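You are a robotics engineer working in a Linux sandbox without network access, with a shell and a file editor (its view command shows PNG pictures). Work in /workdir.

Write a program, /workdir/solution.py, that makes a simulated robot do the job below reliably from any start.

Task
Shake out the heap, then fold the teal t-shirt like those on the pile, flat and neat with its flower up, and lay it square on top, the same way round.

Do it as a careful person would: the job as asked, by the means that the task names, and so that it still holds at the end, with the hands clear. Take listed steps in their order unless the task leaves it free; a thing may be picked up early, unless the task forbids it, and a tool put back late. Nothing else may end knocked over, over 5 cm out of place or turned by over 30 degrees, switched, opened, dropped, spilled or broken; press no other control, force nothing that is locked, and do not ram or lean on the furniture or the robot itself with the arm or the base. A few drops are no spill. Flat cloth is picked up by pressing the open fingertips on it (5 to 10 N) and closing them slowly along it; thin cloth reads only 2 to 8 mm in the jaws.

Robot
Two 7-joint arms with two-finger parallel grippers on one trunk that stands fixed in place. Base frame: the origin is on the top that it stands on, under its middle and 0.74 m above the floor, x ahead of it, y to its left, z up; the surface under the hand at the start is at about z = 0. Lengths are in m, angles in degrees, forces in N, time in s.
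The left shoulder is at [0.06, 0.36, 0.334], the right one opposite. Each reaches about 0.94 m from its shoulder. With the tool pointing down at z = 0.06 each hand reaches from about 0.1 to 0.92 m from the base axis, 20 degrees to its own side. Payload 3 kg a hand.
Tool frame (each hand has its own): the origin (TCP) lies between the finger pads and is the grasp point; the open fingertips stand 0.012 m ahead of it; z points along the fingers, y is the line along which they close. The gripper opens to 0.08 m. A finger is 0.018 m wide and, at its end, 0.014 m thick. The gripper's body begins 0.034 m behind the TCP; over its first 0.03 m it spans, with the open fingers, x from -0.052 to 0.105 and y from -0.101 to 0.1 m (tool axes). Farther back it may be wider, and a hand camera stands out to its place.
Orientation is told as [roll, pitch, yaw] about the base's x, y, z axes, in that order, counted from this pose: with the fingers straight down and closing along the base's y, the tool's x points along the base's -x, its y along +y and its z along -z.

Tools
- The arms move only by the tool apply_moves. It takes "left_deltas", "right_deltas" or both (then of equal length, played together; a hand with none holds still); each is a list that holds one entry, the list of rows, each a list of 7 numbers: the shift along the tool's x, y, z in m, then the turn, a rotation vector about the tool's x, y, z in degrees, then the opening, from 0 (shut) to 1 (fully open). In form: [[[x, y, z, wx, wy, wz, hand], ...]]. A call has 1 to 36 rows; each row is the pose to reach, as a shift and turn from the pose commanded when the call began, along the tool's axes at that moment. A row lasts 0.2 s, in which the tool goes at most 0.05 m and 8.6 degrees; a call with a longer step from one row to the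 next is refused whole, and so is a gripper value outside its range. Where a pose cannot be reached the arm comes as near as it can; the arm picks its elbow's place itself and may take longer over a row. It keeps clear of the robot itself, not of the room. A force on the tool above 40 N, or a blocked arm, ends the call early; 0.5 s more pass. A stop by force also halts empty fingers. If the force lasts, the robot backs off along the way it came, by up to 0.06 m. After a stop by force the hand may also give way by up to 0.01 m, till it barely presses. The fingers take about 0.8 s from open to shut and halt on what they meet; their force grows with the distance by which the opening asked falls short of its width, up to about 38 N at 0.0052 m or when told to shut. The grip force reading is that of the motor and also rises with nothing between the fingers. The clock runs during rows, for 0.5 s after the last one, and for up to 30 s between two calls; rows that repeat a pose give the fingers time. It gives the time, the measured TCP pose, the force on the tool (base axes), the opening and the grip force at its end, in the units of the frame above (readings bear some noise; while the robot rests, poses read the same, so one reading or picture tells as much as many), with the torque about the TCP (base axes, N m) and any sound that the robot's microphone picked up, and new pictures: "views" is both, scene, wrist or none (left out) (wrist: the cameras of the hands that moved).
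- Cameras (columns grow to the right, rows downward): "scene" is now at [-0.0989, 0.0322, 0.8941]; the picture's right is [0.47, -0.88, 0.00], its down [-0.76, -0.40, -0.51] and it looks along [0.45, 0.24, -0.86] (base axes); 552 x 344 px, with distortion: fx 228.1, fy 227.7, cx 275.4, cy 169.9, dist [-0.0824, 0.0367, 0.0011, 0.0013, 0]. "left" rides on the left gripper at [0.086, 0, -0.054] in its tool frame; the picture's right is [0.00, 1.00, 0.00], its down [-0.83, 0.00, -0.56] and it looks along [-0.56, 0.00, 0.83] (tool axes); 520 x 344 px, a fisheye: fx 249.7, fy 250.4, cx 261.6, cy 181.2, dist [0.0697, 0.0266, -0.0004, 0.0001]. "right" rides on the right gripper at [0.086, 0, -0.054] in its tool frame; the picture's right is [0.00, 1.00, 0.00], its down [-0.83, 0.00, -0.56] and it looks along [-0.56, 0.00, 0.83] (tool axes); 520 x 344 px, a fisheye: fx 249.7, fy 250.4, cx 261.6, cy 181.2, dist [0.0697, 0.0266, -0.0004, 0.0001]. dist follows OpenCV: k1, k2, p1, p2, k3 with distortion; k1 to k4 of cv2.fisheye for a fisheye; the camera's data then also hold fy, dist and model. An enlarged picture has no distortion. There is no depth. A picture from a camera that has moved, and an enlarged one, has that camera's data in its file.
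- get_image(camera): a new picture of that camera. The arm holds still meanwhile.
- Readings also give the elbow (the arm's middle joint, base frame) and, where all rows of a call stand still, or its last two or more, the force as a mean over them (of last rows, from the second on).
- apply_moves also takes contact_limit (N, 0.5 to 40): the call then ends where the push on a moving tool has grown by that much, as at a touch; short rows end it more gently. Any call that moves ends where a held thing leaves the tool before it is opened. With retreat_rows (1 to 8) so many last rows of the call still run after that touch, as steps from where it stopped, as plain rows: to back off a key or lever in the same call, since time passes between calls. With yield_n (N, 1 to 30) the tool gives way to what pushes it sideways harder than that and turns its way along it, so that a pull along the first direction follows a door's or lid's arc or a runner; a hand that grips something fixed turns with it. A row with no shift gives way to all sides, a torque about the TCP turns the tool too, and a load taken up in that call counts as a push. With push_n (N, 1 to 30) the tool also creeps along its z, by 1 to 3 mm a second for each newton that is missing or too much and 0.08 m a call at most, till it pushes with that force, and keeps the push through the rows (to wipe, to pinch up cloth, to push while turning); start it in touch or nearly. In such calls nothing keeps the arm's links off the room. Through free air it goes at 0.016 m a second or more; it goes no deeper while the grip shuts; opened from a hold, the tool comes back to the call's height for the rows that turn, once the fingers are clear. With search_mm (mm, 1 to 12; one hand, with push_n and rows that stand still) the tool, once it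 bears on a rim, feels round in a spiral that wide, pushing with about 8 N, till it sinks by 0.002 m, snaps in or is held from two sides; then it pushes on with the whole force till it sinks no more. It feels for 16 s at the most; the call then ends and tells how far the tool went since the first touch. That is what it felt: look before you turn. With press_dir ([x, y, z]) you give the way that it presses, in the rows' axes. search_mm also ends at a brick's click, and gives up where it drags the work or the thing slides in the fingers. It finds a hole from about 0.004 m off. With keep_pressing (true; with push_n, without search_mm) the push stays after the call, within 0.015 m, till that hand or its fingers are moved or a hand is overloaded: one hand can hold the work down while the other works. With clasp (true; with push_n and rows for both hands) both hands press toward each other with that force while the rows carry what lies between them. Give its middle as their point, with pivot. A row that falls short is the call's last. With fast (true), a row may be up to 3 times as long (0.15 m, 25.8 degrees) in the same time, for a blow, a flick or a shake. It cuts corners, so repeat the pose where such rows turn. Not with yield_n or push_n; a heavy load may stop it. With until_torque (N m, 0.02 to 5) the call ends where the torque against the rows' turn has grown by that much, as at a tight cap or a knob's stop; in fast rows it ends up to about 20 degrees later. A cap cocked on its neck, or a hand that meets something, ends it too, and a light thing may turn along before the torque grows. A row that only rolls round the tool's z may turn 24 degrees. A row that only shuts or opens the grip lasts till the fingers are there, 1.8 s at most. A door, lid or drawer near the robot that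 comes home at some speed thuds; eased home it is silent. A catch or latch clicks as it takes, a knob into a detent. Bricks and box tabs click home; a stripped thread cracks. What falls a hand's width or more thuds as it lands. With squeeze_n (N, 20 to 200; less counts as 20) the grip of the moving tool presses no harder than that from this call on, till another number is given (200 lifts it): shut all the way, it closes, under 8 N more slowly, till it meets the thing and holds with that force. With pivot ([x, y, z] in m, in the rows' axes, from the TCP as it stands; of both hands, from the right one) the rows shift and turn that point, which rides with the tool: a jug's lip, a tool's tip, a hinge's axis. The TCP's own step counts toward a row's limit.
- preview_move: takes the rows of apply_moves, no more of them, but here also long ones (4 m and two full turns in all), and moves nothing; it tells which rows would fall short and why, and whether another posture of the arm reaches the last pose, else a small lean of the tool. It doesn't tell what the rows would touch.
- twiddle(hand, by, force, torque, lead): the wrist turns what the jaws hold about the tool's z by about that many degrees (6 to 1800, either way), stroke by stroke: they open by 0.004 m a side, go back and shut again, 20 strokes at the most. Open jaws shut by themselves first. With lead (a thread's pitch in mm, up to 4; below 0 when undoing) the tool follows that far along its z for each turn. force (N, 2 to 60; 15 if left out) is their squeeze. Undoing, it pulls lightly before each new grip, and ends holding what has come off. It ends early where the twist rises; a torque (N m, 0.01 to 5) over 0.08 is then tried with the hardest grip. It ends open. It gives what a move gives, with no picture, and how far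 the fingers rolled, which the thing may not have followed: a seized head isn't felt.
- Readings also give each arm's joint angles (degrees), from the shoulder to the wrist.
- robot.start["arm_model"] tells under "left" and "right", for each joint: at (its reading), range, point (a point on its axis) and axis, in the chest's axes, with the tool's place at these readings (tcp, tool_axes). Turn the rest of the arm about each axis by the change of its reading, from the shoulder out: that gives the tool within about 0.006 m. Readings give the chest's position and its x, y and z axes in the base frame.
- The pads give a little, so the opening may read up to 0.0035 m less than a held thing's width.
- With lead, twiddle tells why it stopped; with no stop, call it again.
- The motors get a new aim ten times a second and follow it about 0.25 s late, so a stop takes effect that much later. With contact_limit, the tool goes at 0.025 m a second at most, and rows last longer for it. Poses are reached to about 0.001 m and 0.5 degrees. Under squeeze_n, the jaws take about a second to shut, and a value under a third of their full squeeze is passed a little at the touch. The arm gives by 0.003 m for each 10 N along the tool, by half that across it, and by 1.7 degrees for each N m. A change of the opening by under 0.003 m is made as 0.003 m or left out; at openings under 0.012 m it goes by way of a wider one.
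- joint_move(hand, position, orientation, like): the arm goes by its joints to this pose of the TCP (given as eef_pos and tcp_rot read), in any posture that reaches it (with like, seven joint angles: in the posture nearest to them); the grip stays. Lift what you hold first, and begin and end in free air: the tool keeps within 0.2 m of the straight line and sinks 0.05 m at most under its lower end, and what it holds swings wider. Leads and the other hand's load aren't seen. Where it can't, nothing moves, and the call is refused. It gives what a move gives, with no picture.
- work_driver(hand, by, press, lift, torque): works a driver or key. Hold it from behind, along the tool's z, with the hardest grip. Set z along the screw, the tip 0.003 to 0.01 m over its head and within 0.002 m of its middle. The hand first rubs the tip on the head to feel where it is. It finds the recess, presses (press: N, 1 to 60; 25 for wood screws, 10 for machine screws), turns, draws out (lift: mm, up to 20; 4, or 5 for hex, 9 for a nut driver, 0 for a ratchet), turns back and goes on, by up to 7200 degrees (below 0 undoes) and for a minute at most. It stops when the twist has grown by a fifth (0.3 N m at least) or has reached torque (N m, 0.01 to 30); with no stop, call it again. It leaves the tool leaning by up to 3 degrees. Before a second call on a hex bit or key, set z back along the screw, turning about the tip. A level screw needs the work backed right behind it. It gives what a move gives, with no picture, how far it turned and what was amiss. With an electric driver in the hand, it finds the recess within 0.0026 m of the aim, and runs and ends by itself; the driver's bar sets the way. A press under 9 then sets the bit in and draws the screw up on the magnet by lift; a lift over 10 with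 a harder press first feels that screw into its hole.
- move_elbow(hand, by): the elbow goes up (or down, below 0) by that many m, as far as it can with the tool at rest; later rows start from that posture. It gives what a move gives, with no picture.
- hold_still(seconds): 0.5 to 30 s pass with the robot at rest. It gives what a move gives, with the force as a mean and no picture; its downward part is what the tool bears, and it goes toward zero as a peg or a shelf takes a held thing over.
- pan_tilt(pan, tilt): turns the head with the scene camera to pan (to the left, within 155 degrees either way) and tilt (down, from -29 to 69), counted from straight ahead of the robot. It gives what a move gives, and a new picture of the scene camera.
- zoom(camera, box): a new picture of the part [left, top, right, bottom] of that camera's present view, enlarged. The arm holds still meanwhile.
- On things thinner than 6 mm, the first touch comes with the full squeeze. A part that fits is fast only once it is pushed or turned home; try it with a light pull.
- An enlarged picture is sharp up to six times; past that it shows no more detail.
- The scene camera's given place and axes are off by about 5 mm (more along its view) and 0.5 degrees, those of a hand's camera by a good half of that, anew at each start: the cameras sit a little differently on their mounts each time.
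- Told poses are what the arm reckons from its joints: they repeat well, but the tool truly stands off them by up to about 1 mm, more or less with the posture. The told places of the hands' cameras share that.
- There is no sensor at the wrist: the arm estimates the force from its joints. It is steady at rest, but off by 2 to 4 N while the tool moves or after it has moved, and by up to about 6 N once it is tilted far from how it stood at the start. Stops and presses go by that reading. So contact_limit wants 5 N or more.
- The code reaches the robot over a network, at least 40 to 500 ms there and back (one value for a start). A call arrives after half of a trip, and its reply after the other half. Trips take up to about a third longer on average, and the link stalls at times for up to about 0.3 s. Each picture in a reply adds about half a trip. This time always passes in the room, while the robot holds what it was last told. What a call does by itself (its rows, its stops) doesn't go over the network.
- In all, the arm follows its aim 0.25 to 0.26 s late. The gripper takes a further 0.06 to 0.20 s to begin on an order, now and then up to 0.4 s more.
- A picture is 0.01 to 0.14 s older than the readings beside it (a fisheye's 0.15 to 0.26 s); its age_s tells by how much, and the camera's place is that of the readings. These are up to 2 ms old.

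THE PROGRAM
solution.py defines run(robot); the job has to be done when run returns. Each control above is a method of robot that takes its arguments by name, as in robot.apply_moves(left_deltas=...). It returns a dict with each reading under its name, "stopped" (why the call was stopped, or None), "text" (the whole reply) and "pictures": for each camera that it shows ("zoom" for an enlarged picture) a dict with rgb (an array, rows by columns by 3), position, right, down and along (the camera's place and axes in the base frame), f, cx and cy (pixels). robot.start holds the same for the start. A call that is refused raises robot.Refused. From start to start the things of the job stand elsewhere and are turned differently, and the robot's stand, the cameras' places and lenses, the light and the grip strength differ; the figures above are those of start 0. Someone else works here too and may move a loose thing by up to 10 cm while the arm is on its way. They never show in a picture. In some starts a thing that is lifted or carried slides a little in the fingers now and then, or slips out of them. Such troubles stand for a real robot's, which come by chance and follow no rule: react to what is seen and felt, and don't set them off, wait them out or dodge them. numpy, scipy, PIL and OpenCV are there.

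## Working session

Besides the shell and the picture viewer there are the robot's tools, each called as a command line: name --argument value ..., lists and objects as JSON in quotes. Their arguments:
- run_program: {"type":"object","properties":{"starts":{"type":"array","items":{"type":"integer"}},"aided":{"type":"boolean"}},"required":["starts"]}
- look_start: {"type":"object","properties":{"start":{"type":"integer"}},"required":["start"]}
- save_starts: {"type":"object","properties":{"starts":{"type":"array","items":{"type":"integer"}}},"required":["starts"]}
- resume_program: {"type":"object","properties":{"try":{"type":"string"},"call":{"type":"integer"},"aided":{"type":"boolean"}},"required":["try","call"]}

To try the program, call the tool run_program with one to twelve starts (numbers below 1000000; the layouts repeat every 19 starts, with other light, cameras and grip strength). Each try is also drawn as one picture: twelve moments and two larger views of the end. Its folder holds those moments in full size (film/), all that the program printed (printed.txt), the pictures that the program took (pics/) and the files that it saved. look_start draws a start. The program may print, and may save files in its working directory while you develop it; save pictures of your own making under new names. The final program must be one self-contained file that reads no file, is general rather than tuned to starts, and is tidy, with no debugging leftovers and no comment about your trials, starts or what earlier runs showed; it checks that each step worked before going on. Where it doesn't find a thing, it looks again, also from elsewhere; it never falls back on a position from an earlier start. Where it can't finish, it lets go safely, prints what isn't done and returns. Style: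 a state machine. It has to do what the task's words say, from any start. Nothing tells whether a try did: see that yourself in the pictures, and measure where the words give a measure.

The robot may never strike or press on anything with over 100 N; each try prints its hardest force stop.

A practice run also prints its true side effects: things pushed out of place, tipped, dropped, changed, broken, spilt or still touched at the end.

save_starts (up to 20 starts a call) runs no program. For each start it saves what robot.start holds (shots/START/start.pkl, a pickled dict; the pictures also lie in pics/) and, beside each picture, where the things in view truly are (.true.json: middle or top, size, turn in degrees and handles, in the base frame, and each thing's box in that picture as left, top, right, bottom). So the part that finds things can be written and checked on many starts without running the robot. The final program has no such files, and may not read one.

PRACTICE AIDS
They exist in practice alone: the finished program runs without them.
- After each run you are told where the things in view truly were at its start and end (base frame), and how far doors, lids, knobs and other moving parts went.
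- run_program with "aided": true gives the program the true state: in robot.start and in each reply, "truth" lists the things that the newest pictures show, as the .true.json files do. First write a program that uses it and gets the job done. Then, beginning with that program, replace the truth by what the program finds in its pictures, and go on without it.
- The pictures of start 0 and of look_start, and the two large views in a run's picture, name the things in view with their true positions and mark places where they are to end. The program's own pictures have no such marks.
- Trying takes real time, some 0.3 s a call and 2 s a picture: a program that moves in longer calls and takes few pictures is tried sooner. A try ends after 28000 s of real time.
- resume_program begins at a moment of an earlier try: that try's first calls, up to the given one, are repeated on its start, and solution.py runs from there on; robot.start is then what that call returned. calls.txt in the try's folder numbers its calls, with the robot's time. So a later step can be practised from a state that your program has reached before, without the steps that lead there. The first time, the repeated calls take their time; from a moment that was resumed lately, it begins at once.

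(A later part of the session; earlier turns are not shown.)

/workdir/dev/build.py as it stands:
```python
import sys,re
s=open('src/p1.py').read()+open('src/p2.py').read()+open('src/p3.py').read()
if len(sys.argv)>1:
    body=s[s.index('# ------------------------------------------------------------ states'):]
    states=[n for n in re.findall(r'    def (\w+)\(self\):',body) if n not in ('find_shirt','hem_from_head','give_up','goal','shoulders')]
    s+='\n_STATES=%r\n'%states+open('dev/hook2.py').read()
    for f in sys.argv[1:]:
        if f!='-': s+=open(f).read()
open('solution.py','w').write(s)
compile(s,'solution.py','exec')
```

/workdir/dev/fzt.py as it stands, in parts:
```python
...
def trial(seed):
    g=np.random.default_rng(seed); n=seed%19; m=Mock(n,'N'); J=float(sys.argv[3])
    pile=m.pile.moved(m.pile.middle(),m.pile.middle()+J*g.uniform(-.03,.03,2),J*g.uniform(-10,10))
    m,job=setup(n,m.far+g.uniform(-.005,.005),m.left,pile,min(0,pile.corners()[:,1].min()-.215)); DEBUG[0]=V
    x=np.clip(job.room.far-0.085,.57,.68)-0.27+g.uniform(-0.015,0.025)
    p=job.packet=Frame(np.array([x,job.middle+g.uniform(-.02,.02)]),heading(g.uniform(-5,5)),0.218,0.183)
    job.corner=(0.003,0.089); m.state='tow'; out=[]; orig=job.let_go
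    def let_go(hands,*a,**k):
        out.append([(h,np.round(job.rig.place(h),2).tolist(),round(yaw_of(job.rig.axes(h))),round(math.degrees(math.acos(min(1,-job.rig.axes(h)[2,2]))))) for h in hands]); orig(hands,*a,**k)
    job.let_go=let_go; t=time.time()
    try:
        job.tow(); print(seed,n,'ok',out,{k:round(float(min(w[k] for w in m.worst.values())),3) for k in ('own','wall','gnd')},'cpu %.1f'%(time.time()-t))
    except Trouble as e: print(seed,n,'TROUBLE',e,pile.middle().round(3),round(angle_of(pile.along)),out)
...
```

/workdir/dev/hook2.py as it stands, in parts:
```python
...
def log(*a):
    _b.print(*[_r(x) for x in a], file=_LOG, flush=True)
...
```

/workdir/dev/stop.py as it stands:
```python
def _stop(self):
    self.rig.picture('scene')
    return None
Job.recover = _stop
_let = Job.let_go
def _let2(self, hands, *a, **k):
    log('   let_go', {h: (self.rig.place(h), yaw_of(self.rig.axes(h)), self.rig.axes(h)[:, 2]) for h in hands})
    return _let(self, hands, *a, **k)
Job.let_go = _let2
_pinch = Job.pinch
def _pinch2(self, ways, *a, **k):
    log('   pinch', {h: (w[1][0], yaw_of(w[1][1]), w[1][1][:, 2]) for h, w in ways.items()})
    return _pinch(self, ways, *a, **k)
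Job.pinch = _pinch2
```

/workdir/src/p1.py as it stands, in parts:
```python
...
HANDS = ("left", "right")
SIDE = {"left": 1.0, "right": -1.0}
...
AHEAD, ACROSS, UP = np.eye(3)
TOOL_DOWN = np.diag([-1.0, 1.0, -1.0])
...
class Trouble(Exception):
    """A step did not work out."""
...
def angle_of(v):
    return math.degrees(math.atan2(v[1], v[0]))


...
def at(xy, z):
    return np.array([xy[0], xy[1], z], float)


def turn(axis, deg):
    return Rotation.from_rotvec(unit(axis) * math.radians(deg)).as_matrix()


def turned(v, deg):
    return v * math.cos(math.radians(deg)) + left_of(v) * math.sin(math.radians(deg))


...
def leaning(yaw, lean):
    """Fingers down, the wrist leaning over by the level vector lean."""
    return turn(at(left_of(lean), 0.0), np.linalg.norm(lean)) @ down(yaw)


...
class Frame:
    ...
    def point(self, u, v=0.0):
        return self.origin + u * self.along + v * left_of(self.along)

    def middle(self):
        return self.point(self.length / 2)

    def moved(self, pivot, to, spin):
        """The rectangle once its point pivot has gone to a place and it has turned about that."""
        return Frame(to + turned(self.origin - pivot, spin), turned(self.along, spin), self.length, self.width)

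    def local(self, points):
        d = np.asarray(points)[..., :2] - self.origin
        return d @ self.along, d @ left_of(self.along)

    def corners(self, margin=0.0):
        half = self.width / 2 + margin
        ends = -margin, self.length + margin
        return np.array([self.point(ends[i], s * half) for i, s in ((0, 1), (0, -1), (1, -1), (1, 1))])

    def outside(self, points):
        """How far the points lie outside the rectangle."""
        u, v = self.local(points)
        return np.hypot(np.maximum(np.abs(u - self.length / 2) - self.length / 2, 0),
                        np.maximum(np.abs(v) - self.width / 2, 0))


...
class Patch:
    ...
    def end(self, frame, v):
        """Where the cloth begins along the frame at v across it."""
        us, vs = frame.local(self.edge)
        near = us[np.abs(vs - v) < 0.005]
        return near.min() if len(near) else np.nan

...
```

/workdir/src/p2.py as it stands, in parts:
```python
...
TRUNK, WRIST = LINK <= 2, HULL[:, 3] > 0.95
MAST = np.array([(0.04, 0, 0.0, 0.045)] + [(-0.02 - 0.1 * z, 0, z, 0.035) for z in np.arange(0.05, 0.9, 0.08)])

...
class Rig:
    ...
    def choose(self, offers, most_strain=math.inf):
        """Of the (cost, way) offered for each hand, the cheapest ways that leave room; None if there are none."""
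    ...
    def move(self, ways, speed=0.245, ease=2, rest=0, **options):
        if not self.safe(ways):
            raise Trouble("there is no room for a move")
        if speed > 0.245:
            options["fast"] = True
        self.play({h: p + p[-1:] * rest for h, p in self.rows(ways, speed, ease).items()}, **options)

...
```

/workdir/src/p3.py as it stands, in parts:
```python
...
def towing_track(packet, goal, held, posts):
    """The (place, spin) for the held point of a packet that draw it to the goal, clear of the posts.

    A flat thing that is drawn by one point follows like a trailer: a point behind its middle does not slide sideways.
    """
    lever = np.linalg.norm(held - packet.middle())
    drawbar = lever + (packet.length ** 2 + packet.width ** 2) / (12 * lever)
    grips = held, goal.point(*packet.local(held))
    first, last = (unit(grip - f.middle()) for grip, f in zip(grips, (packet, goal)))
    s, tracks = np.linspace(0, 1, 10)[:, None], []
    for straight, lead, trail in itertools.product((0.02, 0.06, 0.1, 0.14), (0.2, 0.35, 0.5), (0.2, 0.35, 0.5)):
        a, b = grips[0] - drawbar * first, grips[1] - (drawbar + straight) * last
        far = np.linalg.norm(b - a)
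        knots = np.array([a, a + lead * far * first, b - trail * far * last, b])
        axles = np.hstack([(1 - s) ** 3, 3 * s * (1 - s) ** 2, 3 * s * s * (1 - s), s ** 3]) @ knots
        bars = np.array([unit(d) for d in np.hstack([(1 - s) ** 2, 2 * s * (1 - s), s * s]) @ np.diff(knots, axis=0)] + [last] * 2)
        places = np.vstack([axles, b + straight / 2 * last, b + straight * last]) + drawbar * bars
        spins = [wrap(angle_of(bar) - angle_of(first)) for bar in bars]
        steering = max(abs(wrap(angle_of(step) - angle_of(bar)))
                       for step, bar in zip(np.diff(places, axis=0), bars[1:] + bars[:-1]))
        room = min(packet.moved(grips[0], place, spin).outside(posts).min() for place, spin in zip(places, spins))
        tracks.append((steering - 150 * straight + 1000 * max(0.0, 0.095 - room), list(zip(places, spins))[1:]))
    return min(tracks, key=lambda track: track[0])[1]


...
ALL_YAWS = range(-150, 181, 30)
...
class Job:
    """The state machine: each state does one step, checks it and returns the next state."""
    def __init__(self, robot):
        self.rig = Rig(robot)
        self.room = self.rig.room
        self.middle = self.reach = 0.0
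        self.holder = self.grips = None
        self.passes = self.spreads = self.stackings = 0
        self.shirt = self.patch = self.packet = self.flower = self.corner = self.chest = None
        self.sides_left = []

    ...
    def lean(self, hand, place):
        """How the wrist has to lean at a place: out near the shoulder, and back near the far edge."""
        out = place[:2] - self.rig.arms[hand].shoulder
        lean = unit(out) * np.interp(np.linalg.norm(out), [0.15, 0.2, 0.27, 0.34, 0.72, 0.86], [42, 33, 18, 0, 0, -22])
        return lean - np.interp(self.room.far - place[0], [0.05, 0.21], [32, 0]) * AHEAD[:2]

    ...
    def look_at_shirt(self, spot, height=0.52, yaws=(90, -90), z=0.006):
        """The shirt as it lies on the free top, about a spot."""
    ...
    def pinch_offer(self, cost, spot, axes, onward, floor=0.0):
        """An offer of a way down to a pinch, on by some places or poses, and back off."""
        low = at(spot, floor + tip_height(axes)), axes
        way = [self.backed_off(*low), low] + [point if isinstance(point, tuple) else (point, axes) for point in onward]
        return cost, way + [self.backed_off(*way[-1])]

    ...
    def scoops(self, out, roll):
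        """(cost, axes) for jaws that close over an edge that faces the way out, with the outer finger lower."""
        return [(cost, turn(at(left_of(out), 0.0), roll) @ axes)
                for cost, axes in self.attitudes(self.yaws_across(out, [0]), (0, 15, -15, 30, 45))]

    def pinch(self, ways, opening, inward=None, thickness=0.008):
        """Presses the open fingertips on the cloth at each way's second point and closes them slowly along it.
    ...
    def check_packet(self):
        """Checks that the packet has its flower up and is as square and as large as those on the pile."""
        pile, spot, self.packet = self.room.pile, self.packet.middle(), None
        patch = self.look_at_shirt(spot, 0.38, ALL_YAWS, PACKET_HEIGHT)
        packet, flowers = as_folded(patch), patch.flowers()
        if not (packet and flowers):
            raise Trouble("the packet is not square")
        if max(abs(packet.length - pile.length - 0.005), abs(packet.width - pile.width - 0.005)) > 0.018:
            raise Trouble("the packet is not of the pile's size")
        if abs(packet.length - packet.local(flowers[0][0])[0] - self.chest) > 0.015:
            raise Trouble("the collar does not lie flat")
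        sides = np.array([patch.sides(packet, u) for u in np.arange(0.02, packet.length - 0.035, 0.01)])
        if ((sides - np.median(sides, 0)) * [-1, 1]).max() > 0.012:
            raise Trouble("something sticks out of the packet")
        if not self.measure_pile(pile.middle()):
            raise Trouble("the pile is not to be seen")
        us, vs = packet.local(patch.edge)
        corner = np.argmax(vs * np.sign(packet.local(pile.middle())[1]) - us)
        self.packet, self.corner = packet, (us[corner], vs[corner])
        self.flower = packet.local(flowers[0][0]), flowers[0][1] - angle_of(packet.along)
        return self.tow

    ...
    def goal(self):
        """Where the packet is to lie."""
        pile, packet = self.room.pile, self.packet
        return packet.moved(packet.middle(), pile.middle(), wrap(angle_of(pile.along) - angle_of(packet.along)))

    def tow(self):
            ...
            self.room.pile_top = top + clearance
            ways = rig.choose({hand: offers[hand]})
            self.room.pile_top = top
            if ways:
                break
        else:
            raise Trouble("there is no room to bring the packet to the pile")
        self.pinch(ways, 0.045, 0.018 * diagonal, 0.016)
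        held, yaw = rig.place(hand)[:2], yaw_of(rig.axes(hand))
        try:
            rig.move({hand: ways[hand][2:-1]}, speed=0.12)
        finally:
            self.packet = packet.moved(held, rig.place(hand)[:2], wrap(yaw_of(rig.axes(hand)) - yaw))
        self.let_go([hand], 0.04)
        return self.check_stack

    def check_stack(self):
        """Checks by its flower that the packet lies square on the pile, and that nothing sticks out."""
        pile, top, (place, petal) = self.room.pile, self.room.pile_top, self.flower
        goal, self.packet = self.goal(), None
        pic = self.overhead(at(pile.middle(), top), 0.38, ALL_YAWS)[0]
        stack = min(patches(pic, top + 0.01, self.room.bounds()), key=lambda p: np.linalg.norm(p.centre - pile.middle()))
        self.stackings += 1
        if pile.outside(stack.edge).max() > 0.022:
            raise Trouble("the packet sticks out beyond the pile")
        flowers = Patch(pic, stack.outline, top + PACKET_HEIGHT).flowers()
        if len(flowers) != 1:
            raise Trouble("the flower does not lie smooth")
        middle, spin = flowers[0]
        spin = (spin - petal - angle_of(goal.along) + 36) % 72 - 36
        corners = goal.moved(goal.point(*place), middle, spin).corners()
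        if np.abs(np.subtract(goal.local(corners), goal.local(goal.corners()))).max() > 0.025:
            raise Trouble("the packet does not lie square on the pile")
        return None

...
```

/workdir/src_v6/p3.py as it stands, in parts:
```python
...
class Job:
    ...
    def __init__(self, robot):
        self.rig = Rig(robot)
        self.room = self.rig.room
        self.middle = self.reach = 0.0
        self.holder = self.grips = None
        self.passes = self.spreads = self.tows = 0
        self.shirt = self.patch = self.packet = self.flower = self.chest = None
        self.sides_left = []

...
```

View /workdir/pics/m.png

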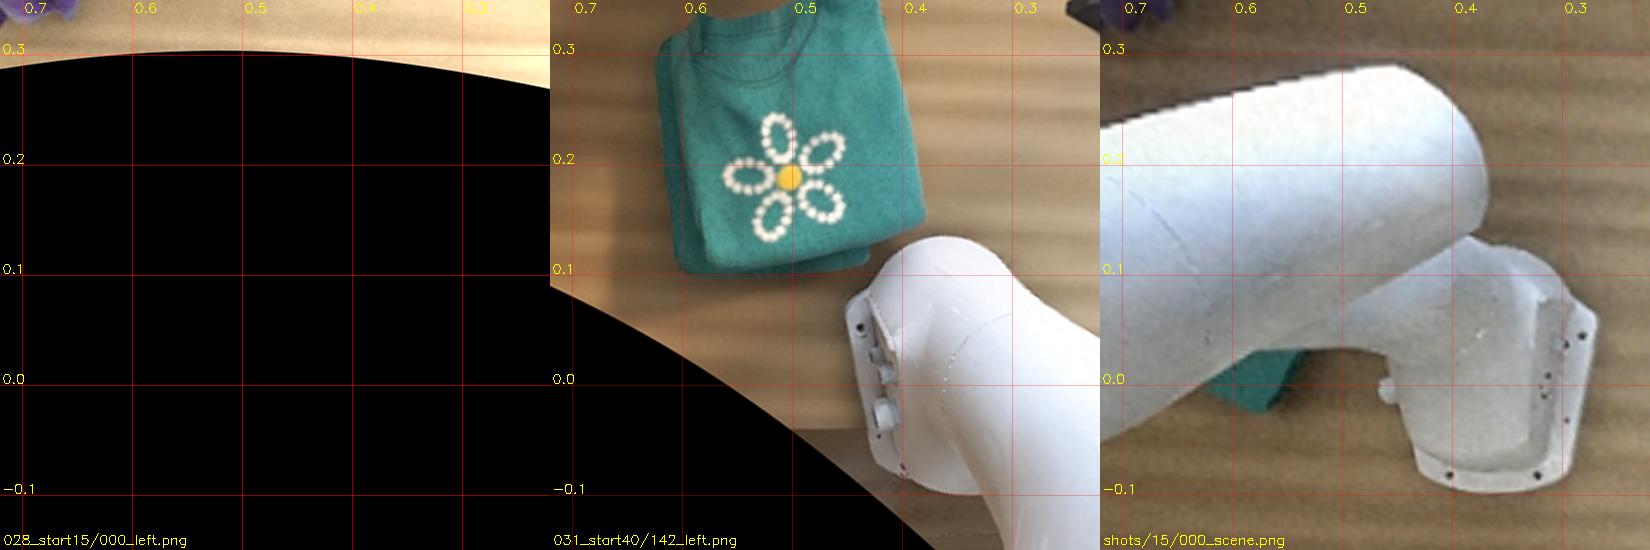

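```bash
cd /workdir; grep -v TRUE runs/028_start15/log.txt | tail -14 | cut -c1-300; ls runs/028_start15/pics | tail -6; ls runs/028_start15
```

```text
   as_folded ['Frame([0.295, -0.014] 6deg 0.194x0.173)', [0.358, -0.009], 37.467, 0.031]
#172 apply n=7 t=391.8 w=3380 | l 0.160 0.600 0.306 F 2.7 0.5 0.4 w 0.0800 q -35 -42 -22 156 -22 86 -13
#174 apply n=6 t=394.5 w=3383 | l 0.420 0.339 0.359 F 0.5 1.1 -2.3 w 0.0800 q -4 -35 7 148 4 67 0
   as_folded ['Frame([0.018, 0.622] -30deg 0.209x0.172)', [0.075, 0.591], 41.078, 0.033]
   as_folded ['Frame([0.018, 0.622] -30deg 0.209x0.172)', [0.075, 0.591], 41.078, 0.033]
STATE tow after call 174 wall 3383
   pinch {'left': [[0.31, 0.009, 0.019], 95.673, [0.108, 0.271, -0.957]]}
#175 apply n=9 t=397.9 w=3387 | l 0.308 0.009 0.098 F 3.1 1.2 -2.1 w 0.0499 q -41 -48 107 141 48 48 119 !! left hand out of reach, approached as far as the arm can: row 9 (row 9: the arm would meet the robot's body; short by 0.024 m and 5.0 degrees)
#176 apply n=1 t=398.9 w=3388 | l 0.308 0.009 0.097 F 1.5 0.2 -1.4 w 0.0499 q -41 -48 107 141 48 48 119 !! left hand out of reach, approached as far as the arm can: row 1 (row 1: the arm would meet the robot's body; short by 0.029 m and 6.0 degrees)
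#177 apply n=3 t=399.9 w=3389 | l 0.308 0.009 0.096 F 1.3 -0.3 -0.7 w 0.0499 q -41 -48 107 141 48 48 119 !! left hand out of reach, approached as far as the arm can: row 1 (row 1: the arm would meet the robot's body; short by 0.015 m and 1.0 degrees)
#178 apply n=2 t=400.9 w=3389 | l 0.308 0.009 0.096 F 1.4 -0.2 -0.8 w 0.0499 q -41 -48 107 141 48 48 119 !! left hand out of reach, approached as far as the arm can: row 1 (row 1: the arm would meet the robot's body; short by 0.046 m and 4.0 degrees)
PRINT tow: a hand did not get to its place
DEV STOP
PRINT The shirt lies folded on the pile.
204_right.json
204_right.png
207_left.json
207_left.png
213_scene.json
213_scene.png
calls.txt
film
film.png
log.txt
pics
printed.txt
solution.py
```

```bash
cd /workdir; for r in 028_start2 028_start7; do grep -v TRUE runs/$r/log.txt | tail -16 | cut -c1-200; ls runs/$r/pics | tail -8 | tr '\n' ' '; done; grep -n -A32 "def tow(self" runs/028_start2/solution.py
```

```text
STATE tow after call 109 wall 1779
   pinch {'left': [[0.397, 0.077, 0.02], 47.133, [-0.252, -0.448, -0.858]]}
#110 apply n=6 t=229.7 w=1782 | l 0.414 0.110 0.077 F -1.0 1.4 0.2 w 0.0499 q 15 15 13 144 54 35 25
#111 apply n=3 t=231.0 w=1792 | l 0.401 0.087 0.033 F -0.3 -0.6 0.0 w 0.0499 q 17 24 16 142 60 29 20
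#112 apply n=12 t=234.0 w=1864 | l 0.406 0.072 0.021 F -1.2 0.8 9.1 w 0.0065 q 18 27 17 139 61 27 20
#113 apply n=36 t=242.7 w=2172 | l 0.113 0.592 0.072 F 0.2 -0.4 -0.5 w 0.0060 q -33 3 -41 164 -4 45 -21
   let_go {'left': [[0.114, 0.594, 0.074], 52.102, [-0.212, -0.469, -0.858]]}
#114 apply n=1 t=243.9 w=2206 | l 0.113 0.592 0.072 F 0.4 0.2 -0.1 w 0.0350 q -33 3 -41 164 -4 45 -21
#115 apply n=3 t=245.1 w=2239 | l 0.128 0.625 0.132 F 0.5 -0.9 -1.1 w 0.0350 q -33 -7 -42 158 -10 59 -16
#116 apply n=8 t=247.5 w=2267 | l 0.419 0.339 0.357 F 0.5 0.2 1.0 w 0.0793 q 4 -35 -1 148 -0 67 4
STATE check_stack after call 116 wall 2267
#117 apply n=5 t=249.2 w=2270 | l 0.262 0.500 0.349 F 0.7 -1.0 -1.3 w 0.0793 q -3 -52 -15 156 -26 92 -37
#119 apply n=5 t=251.2 w=2275 | l 0.420 0.339 0.358 F -0.1 -0.4 -0.1 w 0.0793 q 4 -35 -0 148 -0 67 4
PRINT check_stack: the packet did not keep its shape
DEV STOP
PRINT The shirt lies folded on the pile.
131_right.json 131_right.png 134_left.json 134_left.png 146_left.json 146_left.png 148_scene.json 148_scene.png STATE tow after call 210 wall 3750
   pinch {'left': [[0.393, -0.138, 0.02], -90.295, [0.123, 0.499, -0.858]]}
#211 apply n=8 t=478.1 w=3753 | l 0.384 -0.173 0.078 F -2.8 1.0 2.2 w 0.0500 q 47 49 23 85 -36 79 -5
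#212 apply n=3 t=479.3 w=3758 | l 0.391 -0.147 0.034 F -1.8 -0.1 2.5 w 0.0500 q 45 51 21 89 -38 73 -4
#213 apply n=12 t=482.4 w=3787 | l 0.404 -0.142 0.026 F -2.3 -0.6 5.3 w 0.0072 q 45 52 20 89 -38 72 -5
#214 apply n=34 t=489.8 w=3861 | l 0.095 0.175 0.088 F -1.5 1.2 1.8 w 0.0068 q 45 6 34 161 -6 63 16
   let_go {'left': [[0.094, 0.175, 0.089], -74.56, [-0.085, 0.743, -0.664]]}
#215 apply n=1 t=490.9 w=3869 | l 0.095 0.175 0.088 F -1.7 1.2 2.0 w 0.0348 q 45 6 34 161 -6 63 16
#216 apply n=3 t=492.2 w=3872 | l 0.101 0.123 0.135 F -1.3 0.1 2.1 w 0.0348 q 46 3 36 152 -3 75 14
#217 apply n=8 t=494.6 w=3874 | l 0.420 0.286 0.360 F -1.6 0.1 0.1 w 0.0800 q 12 -34 -0 147 0 67 12
STATE check_stack after call 217 wall 3874
#218 apply n=11 t=497.6 w=3876 | r 0.221 0.099 0.363 F 0.6 -0.3 1.0 w 0.0798 q -9 -45 61 133 62 76 87
#220 apply n=10 t=501.4 w=3880 | r 0.419 -0.540 0.359 F 0.8 -1.2 1.9 w 0.0798 q -24 -27 -2 142 -2 65 -25
PRINT check_stack: the packet did not keep its shape
DEV STOP
PRINT The shirt lies folded on the pile.
243_right.json 243_right.png 246_right.json 246_right.png 257_right.json 257_right.png 259_scene.json 259_scene.png 1438:    def tow(self):
1439-        """Draws the packet onto the pile by its fold."""
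1440-        rig, pile, top, packet = self.rig, self.room.pile, self.room.pile_top, self.packet
1441-        side = np.sign(packet.local(pile.middle())[1])
1442-        posts = np.array([rig.arms[h].shoulder for h in HANDS] + [MAST[0, :2]])
1443-        offers = {h: [] for h in HANDS}
1444-        for inset, skews in ((0.02, (45, 25, 65)), (0.04, (20, 0)), (0.065, (0,))):
1445-            v = side * (packet.width / 2 - inset)
1446-            spot = packet.point(0.018, v)
1447-            price, track = towing_track(packet, self.goal(), 0.018, v, posts)
1448-            floor = top if pile.outside(spot) == 0 else 0.0
1449-            heights = [np.interp(pile.outside(p), [0.03, 0.12], [top + 0.04, 0.03]) for p, _ in track]
1450-            for skew, hand, share in itertools.product(skews, HANDS, (0.0, 0.5, 1.0)):
1451-                for cost, axes in self.scoops(turned(-packet.along, -side * skew), 8):
1452-                    onward = [at(spot, floor + 0.028)]
1453-                    for (place, spin), z in zip(track, heights):
1454-                        lean = share * self.lean(hand, place)
1455-                        onward.append((at(place, z), leaning(0.0, lean) @ TOOL_DOWN @ turn(UP, spin) @ axes))
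1456-                    offers[hand].append(self.pinch_offer(price + cost + 300 * inset + 0.3 * abs(skew - skews[0]) + 10 * share,
1457-                                                         spot, axes, onward, floor + 0.004))
1458-        for hand in sorted(HANDS, key=lambda h: -SIDE[h] * side):
1459-            ways = rig.choose({hand: offers[hand]})
1460-            if ways:
1461-                break
1462-        else:
1463-            raise Trouble("there is no room to bring the packet to the pile")
1464-        self.tows += 1
1465-        spot = ways[hand][1][0][:2]
1466-        self.pinch(ways, 0.05, unit(packet.middle() - spot), 0.016)
1467-        yaw = yaw_of(rig.axes(hand))
1468-        try:
1469-            rig.move({hand: ways[hand][2:-1]}, speed=0.12)
1470-        finally:
```

```bash
cd /workdir; python3 - <<'E'
s=open('src/p3.py').read()
s=s.replace('''    """The (place, spin) for the held point of a packet that draw it to the goal, clear of the posts.
''','''    """The (place, spin) for the held point of a packet that draw it to the goal, and its room to the posts (x, y, radius).
''')
s=s.replace('''        room = min(packet.moved(grips[0], place, spin).outside(posts).min() for place, spin in zip(places, spins))
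        tracks.append((steering - 150 * straight + 1000 * max(0.0, 0.095 - room), list(zip(places, spins))[1:]))
    return min(tracks, key=lambda track: track[0])[1]''','''        room = min((packet.moved(grips[0], place, spin).outside(posts) - posts[:, 2]).min() for place, spin in zip(places, spins))
        tracks.append((steering - 150 * straight + 1000 * max(0.0, 0.025 - room), list(zip(places, spins))[1:], room))
    return min(tracks, key=lambda track: track[0])[1:]''')
a=s.index('        us, vs = packet.local(patch.edge)\n        corner = np.argmax'); b=s.index('        self.flower = packet.local(flowers')
s=s[:a]+'        self.packet, self.patch = packet, patch\n'+s[b:]
s=s.replace("self.flower = self.corner = self.chest","self.flower = self.chest")
a=s.index('    def tow(self):'); b=s.index('        held, yaw = rig.place(hand)[:2]')
new='''    def tow_offers(self, hand, edge, bite):
        """Offers for a hand to pinch the packet's edge at a point, biting that way, and to draw it onto the pile."""
        pile, top, spot = self.room.pile, self.room.pile_top, edge + 0.017 * bite
        posts = np.array([at(arm.shoulder, FOOT) for arm in self.rig.arms.values()] + [MAST[0, [0, 1, 3]]])
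        offers = []
        for skew in (0, 20, -20, 40, -40):
            inward = turned(bite, skew)
            track, room = towing_track(self.packet, self.goal(), spot - 0.006 * inward, posts)
            if room < -0.012:
                continue
            heights = [np.interp(pile.outside(p), [0.03, 0.12], [top + 0.04, 0.03]) for p, _ in track[:-1]] + [top + 0.032]
            for share, twist, (cost, axes) in itertools.product((0.0, 0.5, 1.0), (0, 25, -25), self.scoops(-inward, 8)):
                onward = [at(spot, 0.028)] + [
                    (at(place, z), leaning(0.0, share * self.lean(hand, place)) @ TOOL_DOWN @ turn(UP, spin + twist * k / len(track)) @ axes)
                    for k, ((place, spin), z) in enumerate(zip(track, heights))]
                offers.append(self.pinch_offer(cost + 0.3 * abs(skew) + 0.8 * abs(twist) + 10 * share, spot, axes, onward, 0.004))
        return offers

    def plan_tow(self):
        """The hand, its way and its bite: at the fold's corner toward the pile, or as near to that as there is room for."""
        packet, patch, top = self.packet, self.patch, self.room.pile_top
        side = np.sign(packet.local(self.room.pile.middle())[1])
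        us, vs = packet.local(patch.edge)
        grips = [(patch.edge[np.argmax(side * vs - us)], turned(packet.along, -45 * side))]
        grips += [(packet.point(patch.end(packet, side * v), side * v), packet.along) for v in (0.055, 0.03, 0.0)]
        for (edge, bite), hand in itertools.product(grips, sorted(HANDS, key=lambda h: -SIDE[h] * side)):
            offers = self.tow_offers(hand, edge, bite)
            for clearance in (0.022, 0.01, 0.0):
                self.room.pile_top = top + clearance
                ways = offers and self.rig.choose({hand: offers})
                self.room.pile_top = top
                if ways:
                    return hand, ways[hand], bite
        raise Trouble("there is no room to bring the packet to the pile")

    def tow(self):
        """Draws the packet onto the pile by its fold."""
        rig, packet = self.rig, self.packet
        hand, way, bite = self.plan_tow()
        self.pinch({hand: way}, 0.045, 0.018 * bite, 0.016)
'''
s=s[:a]+new+s[b:]
s=s.replace("rig.move({hand: ways[hand][2:-1]}, speed=0.12)","rig.move({hand: way[2:-1]}, speed=0.12)")
s=s.replace("        goal, self.packet = self.goal(), None\n","        goal, self.packet, self.patch = self.goal(), None, None\n")
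open('src/p3.py','w').write(s)
p=open('src/p2.py').read()
p=p.replace("MAST = np.array(","FOOT = 0.075\nMAST = np.array(")
open('src/p2.py','w').write(p)
f=open('dev/fzt.py').read()
f=f.replace("job.corner=(0.003,0.089); ","""m.cloth=list(p.corners()); m.pile0=m.pile; job.patch=job.look_at_shirt(p.middle(),0.38,ALL_YAWS,0.006); m.worst={}; _p=job.pinch; job.pinch=lambda w,*a:(out.append(np.round(p.local(list(w.values())[0][1][0]),3).tolist()),_p(w,*a)); """)
open('dev/fzt.py','w').write(f)
b=open('dev/build.py').read()
b=b.replace("'shoulders')","'shoulders','plan_tow')"); open('dev/build.py','w').write(b)
E
(OMP_NUM_THREADS=1 python3 dev/fzt.py 0 38 1 > /tmp/a.txt 2>&1 & OMP_NUM_THREADS=1 python3 dev/fzt.py 38 76 1 > /tmp/b.txt 2>&1; wait); cat /tmp/a.txt /tmp/b.txt | sort -k2 -n
```

```text
0 0 ok [[0.018, 0.055], [('left', [0.11, 0.64, 0.07], 24, 46)]] {'own': 0.093, 'wall': 0.033, 'gnd': 0.027} cpu 1.9
19 0 ok [[0.014, 0.077], [('left', [0.1, 0.7, 0.07], 3, 46)]] {'own': 0.092, 'wall': 0.021, 'gnd': 0.027} cpu 1.4
38 0 ok [[0.012, 0.082], [('left', [0.08, 0.65, 0.07], 30, 31)]] {'own': 0.083, 'wall': 0.033, 'gnd': 0.041} cpu 0.8
57 0 ok [[0.013, 0.08], [('left', [0.09, 0.66, 0.07], 15, 21)]] {'own': 0.113, 'wall': 0.045, 'gnd': 0.042} cpu 1.5
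1 1 ok [[0.014, 0.079], [('left', [0.18, 0.65, 0.07], 26, 31)]] {'own': 0.131, 'wall': 0.041, 'gnd': 0.024} cpu 1.7
20 1 ok [[0.012, 0.08], [('left', [0.17, 0.62, 0.07], 26, 37)]] {'own': 0.123, 'wall': 0.039, 'gnd': 0.027} cpu 1.4
39 1 ok [[0.013, 0.077], [('left', [0.18, 0.62, 0.07], 26, 31)]] {'own': 0.112, 'wall': 0.067, 'gnd': 0.031} cpu 1.5
58 1 ok [[0.012, 0.08], [('left', [0.17, 0.65, 0.07], 28, 31)]] {'own': 0.119, 'wall': 0.041, 'gnd': 0.025} cpu 1.3
2 2 ok [[0.014, 0.078], [('left', [0.1, 0.57, 0.07], 40, 45)]] {'own': 0.083, 'wall': 0.036, 'gnd': 0.034} cpu 1.9
21 2 ok [[0.014, 0.078], [('left', [0.13, 0.59, 0.07], 37, 29)]] {'own': 0.103, 'wall': 0.065, 'gnd': 0.049} cpu 1.8
40 2 ok [[0.013, 0.077], [('left', [0.12, 0.58, 0.07], 42, 30)]] {'own': 0.1, 'wall': 0.055, 'gnd': 0.049} cpu 1.7
59 2 ok [[0.012, 0.079], [('left', [0.13, 0.63, 0.07], 43, 31)]] {'own': 0.096, 'wall': 0.034, 'gnd': 0.041} cpu 1.5
22 3 ok [[0.019, 0.055], [('left', [0.1, 0.62, 0.07], 32, 31)]] {'own': 0.095, 'wall': 0.056, 'gnd': 0.034} cpu 2.0
3 3 ok [[0.012, 0.08], [('left', [0.06, 0.63, 0.07], 41, 31)]] {'own': 0.085, 'wall': 0.032, 'gnd': 0.025} cpu 1.2
41 3 ok [[0.011, 0.08], [('left', [0.14, 0.68, 0.07], 8, 18)]] {'own': 0.119, 'wall': 0.033, 'gnd': 0.047} cpu 1.4
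60 3 ok [[0.018, 0.055], [('left', [0.1, 0.61, 0.07], 31, 46)]] {'own': 0.094, 'wall': 0.039, 'gnd': 0.027} cpu 1.8
23 4 ok [[0.018, 0.055], [('left', [0.06, 0.66, 0.07], 33, 31)]] {'own': 0.077, 'wall': 0.019, 'gnd': 0.041} cpu 2.0
4 4 ok [[0.014, 0.079], [('left', [0.05, 0.65, 0.07], 25, 31)]] {'own': 0.095, 'wall': 0.043, 'gnd': 0.041} cpu 1.5
42 4 ok [[0.015, 0.079], [('left', [0.04, 0.65, 0.07], 22, 31)]] {'own': 0.092, 'wall': 0.049, 'gnd': 0.041} cpu 1.7
61 4 ok [[0.014, 0.078], [('left', [0.03, 0.68, 0.07], 19, 32)]] {'own': 0.088, 'wall': 0.02, 'gnd': 0.03} cpu 1.9
24 5 ok [[0.014, 0.078], [('left', [0.13, 0.6, 0.07], 43, 28)]] {'own': 0.113, 'wall': 0.049, 'gnd': 0.049} cpu 1.8
43 5 ok [[0.013, 0.079], [('left', [0.16, 0.6, 0.07], 32, 27)]] {'own': 0.118, 'wall': 0.062, 'gnd': 0.049} cpu 1.5
5 5 ok [[0.012, 0.079], [('left', [0.16, 0.63, 0.07], 41, 24)]] {'own': 0.141, 'wall': 0.029, 'gnd': 0.049} cpu 1.6
62 5 ok [[0.014, 0.077], [('left', [0.15, 0.61, 0.07], 47, 27)]] {'own': 0.126, 'wall': 0.028, 'gnd': 0.049} cpu 1.9
25 6 ok [[0.012, 0.08], [('left', [0.09, 0.24, 0.07], -106, 52)]] {'own': 0.043, 'wall': 0.051, 'gnd': 0.018} cpu 2.4
44 6 ok [[0.013, 0.079], [('left', [0.08, 0.25, 0.07], -103, 54)]] {'own': 0.029, 'wall': 0.053, 'gnd': 0.021} cpu 1.9
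6 6 ok [[0.012, 0.08], [('left', [0.11, 0.25, 0.07], -83, 55)]] {'own': 0.028, 'wall': 0.053, 'gnd': 0.02} cpu 1.8
63 6 ok [[0.016, 0.055], [('left', [0.11, 0.27, 0.07], -85, 53)]] {'own': 0.021, 'wall': 0.053, 'gnd': 0.021} cpu 7.6
26 7 ok [[0.012, 0.081], [('left', [0.08, 0.2, 0.07], -63, 46)]] {'own': 0.062, 'wall': 0.053, 'gnd': 0.027} cpu 1.3
45 7 ok [[0.012, 0.079], [('left', [0.08, 0.18, 0.07], -74, 35)]] {'own': 0.052, 'wall': 0.04, 'gnd': 0.029} cpu 1.6
64 7 ok [[0.012, 0.08], [('left', [0.11, 0.21, 0.07], -106, 47)]] {'own': 0.056, 'wall': 0.052, 'gnd': 0.018} cpu 1.4
7 7 ok [[0.012, 0.079], [('left', [0.08, 0.2, 0.07], -79, 43)]] {'own': 0.043, 'wall': 0.052, 'gnd': 0.038} cpu 1.6
27 8 ok [[0.015, 0.077], [('left', [0.1, 0.64, 0.07], 21, 31)]] {'own': 0.09, 'wall': 0.058, 'gnd': 0.041} cpu 1.7
46 8 ok [[0.013, 0.083], [('left', [0.11, 0.63, 0.07], 25, 25)]] {'own': 0.108, 'wall': 0.05, 'gnd': 0.045} cpu 1.7
65 8 ok [[0.012, 0.081], [('left', [0.05, 0.65, 0.07], 26, 31)]] {'own': 0.11, 'wall': 0.039, 'gnd': 0.041} cpu 1.7
8 8 ok [[0.012, 0.079], [('left', [0.07, 0.68, 0.07], 26, 19)]] {'own': 0.117, 'wall': 0.028, 'gnd': 0.049} cpu 1.7
28 9 ok [[0.012, 0.08], [('left', [0.16, 0.32, 0.07], 11, 52)]] {'own': 0.029, 'wall': 0.053, 'gnd': 0.018} cpu 2.1
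47 9 ok [[0.012, 0.079], [('left', [0.17, 0.32, 0.07], -9, 57)]] {'own': 0.029, 'wall': 0.053, 'gnd': 0.021} cpu 2.1
66 9 ok [[0.012, 0.08], [('left', [0.2, 0.33, 0.07], -17, 52)]] {'own': 0.045, 'wall': 0.053, 'gnd': 0.031} cpu 1.5
9 9 ok [[0.012, 0.08], [('left', [0.17, 0.29, 0.07], -8, 49)]] {'own': 0.032, 'wall': 0.053, 'gnd': 0.029} cpu 1.4
10 10 ok [[0.011, 0.079], [('left', [0.17, 0.23, 0.07], -9, 45)]] {'own': 0.069, 'wall': 0.053, 'gnd': 0.033} cpu 1.5
29 10 ok [[0.012, 0.079], [('left', [0.13, 0.26, 0.07], -36, 50)]] {'own': 0.024, 'wall': 0.053, 'gnd': 0.021} cpu 1.3
48 10 ok [[0.012, 0.079], [('left', [0.15, 0.26, 0.07], -18, 38)]] {'own': 0.029, 'wall': 0.051, 'gnd': 0.021} cpu 1.4
67 10 ok [[0.011, 0.08], [('left', [0.14, 0.23, 0.07], -93, 47)]] {'own': 0.054, 'wall': 0.053, 'gnd': 0.03} cpu 1.6
11 11 ok [[0.014, 0.077], [('left', [0.13, 0.61, 0.07], 40, 31)]] {'own': 0.094, 'wall': 0.055, 'gnd': 0.041} cpu 1.7
30 11 ok [[0.014, 0.077], [('left', [0.16, 0.62, 0.07], 30, 31)]] {'own': 0.1, 'wall': 0.063, 'gnd': 0.026} cpu 1.4
49 11 ok [[0.012, 0.079], [('left', [0.15, 0.62, 0.07], 36, 31)]] {'own': 0.105, 'wall': 0.048, 'gnd': 0.041} cpu 1.4
68 11 ok [[0.014, 0.077], [('left', [0.15, 0.63, 0.07], 41, 31)]] {'own': 0.111, 'wall': 0.034, 'gnd': 0.041} cpu 1.7
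12 12 ok [[0.012, 0.08], [('left', [0.13, 0.28, 0.07], -72, 54)]] {'own': 0.021, 'wall': 0.053, 'gnd': 0.021} cpu 2.0
31 12 ok [[0.012, 0.08], [('left', [0.16, 0.21, 0.07], -85, 48)]] {'own': 0.085, 'wall': 0.054, 'gnd': 0.028} cpu 1.6
50 12 ok [[0.011, 0.08], [('left', [0.15, 0.26, 0.07], -67, 50)]] {'own': 0.037, 'wall': 0.053, 'gnd': 0.028} cpu 1.4
69 12 ok [[0.012, 0.08], [('left', [0.13, 0.23, 0.07], -102, 46)]] {'own': 0.029, 'wall': 0.042, 'gnd': 0.026} cpu 1.6
13 13 ok [[0.014, 0.078], [('left', [0.11, 0.67, 0.07], 27, 21)]] {'own': 0.137, 'wall': 0.035, 'gnd': 0.049} cpu 1.7
32 13 ok [[0.015, 0.079], [('left', [0.08, 0.66, 0.07], 18, 21)]] {'own': 0.113, 'wall': 0.043, 'gnd': 0.041} cpu 1.7
51 13 ok [[0.013, 0.08], [('left', [0.13, 0.65, 0.07], 16, 22)]] {'own': 0.128, 'wall': 0.054, 'gnd': 0.048} cpu 1.6
70 13 ok [[0.012, 0.079], [('left', [0.09, 0.67, 0.07], 17, 19)]] {'own': 0.125, 'wall': 0.035, 'gnd': 0.045} cpu 1.6
14 14 ok [[0.012, 0.081], [('left', [0.15, 0.22, 0.07], -93, 46)]] {'own': 0.064, 'wall': 0.053, 'gnd': 0.032} cpu 1.4
33 14 ok [[0.012, 0.081], [('left', [0.12, 0.23, 0.07], -109, 46)]] {'own': 0.033, 'wall': 0.036, 'gnd': 0.031} cpu 1.5
52 14 ok [[0.012, 0.079], [('left', [0.14, 0.24, 0.07], -97, 46)]] {'own': 0.05, 'wall': 0.053, 'gnd': 0.031} cpu 1.3
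71 14 ok [[0.012, 0.08], [('left', [0.11, 0.23, 0.07], -93, 49)]] {'own': 0.042, 'wall': 0.053, 'gnd': 0.029} cpu 1.4
15 15 ok [[0.017, 0.03], [('left', [0.06, 0.67, 0.07], 16, 46)]] {'own': 0.084, 'wall': 0.029, 'gnd': 0.027} cpu 2.0
34 15 ok [[0.019, 0.03], [('left', [0.02, 0.67, 0.07], -85, 11)]] {'own': 0.038, 'wall': 0.045, 'gnd': 0.009} cpu 1.4
53 15 ok [[0.018, 0.03], [('left', [0.01, 0.67, 0.07], 80, 13)]] {'own': 0.049, 'wall': 0.077, 'gnd': 0.022} cpu 1.4
72 15 ok [[0.018, 0.03], [('left', [0.07, 0.63, 0.07], 34, 46)]] {'own': 0.067, 'wall': 0.019, 'gnd': 0.027} cpu 1.7
16 16 ok [[0.012, 0.08], [('left', [0.15, 0.23, 0.07], -9, 44)]] {'own': 0.059, 'wall': 0.053, 'gnd': 0.033} cpu 1.5
35 16 ok [[0.012, 0.079], [('left', [0.1, 0.2, 0.07], -70, 46)]] {'own': 0.062, 'wall': 0.053, 'gnd': 0.027} cpu 1.2
54 16 ok [[0.012, 0.08], [('left', [0.13, 0.23, 0.07], -107, 46)]] {'own': 0.043, 'wall': 0.043, 'gnd': 0.032} cpu 1.5
73 16 ok [[0.012, 0.08], [('left', [0.13, 0.21, 0.07], -106, 45)]] {'own': 0.056, 'wall': 0.052, 'gnd': 0.033} cpu 1.4
17 17 ok [[0.013, 0.08], [('left', [0.09, 0.64, 0.07], 19, 36)]] {'own': 0.091, 'wall': 0.034, 'gnd': 0.03} cpu 1.7
36 17 ok [[0.013, 0.077], [('left', [0.04, 0.65, 0.07], 25, 31)]] {'own': 0.097, 'wall': 0.049, 'gnd': 0.041} cpu 1.6
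55 17 ok [[0.014, 0.077], [('left', [0.11, 0.69, 0.07], -9, 17)]] {'own': 0.089, 'wall': 0.033, 'gnd': 0.039} cpu 1.8
74 17 ok [[0.012, 0.079], [('left', [0.09, 0.66, 0.07], 21, 21)]] {'own': 0.122, 'wall': 0.04, 'gnd': 0.046} cpu 1.8
18 18 ok [[0.015, 0.079], [('left', [0.18, 0.64, 0.07], 24, 35)]] {'own': 0.135, 'wall': 0.039, 'gnd': 0.019} cpu 1.4
37 18 ok [[0.014, 0.077], [('left', [0.21, 0.64, 0.07], 19, 31)]] {'own': 0.129, 'wall': 0.067, 'gnd': 0.022} cpu 1.6
56 18 ok [[0.013, 0.079], [('left', [0.17, 0.58, 0.07], 40, 42)]] {'own': 0.115, 'wall': 0.044, 'gnd': 0.037} cpu 1.6
75 18 ok [[0.015, 0.077], [('left', [0.16, 0.59, 0.07], 33, 41)]] {'own': 0.109, 'wall': 0.042, 'gnd': 0.034} cpu 1.7
```

```bash
cd /workdir; cat > dev/sv.py <<'E'
def _g(self):
    p=self.room.pile
    log('PILE', p.middle(), angle_of(p.along), p.length, p.width, self.room.pile_top, self.chest, 'far', self.room.far, self.room.left)
    return None
_g.__name__='grab'
Job.grab=_g
E
python3 dev/build.py dev/stop.py dev/sv.py
```

```text
(no output)
```

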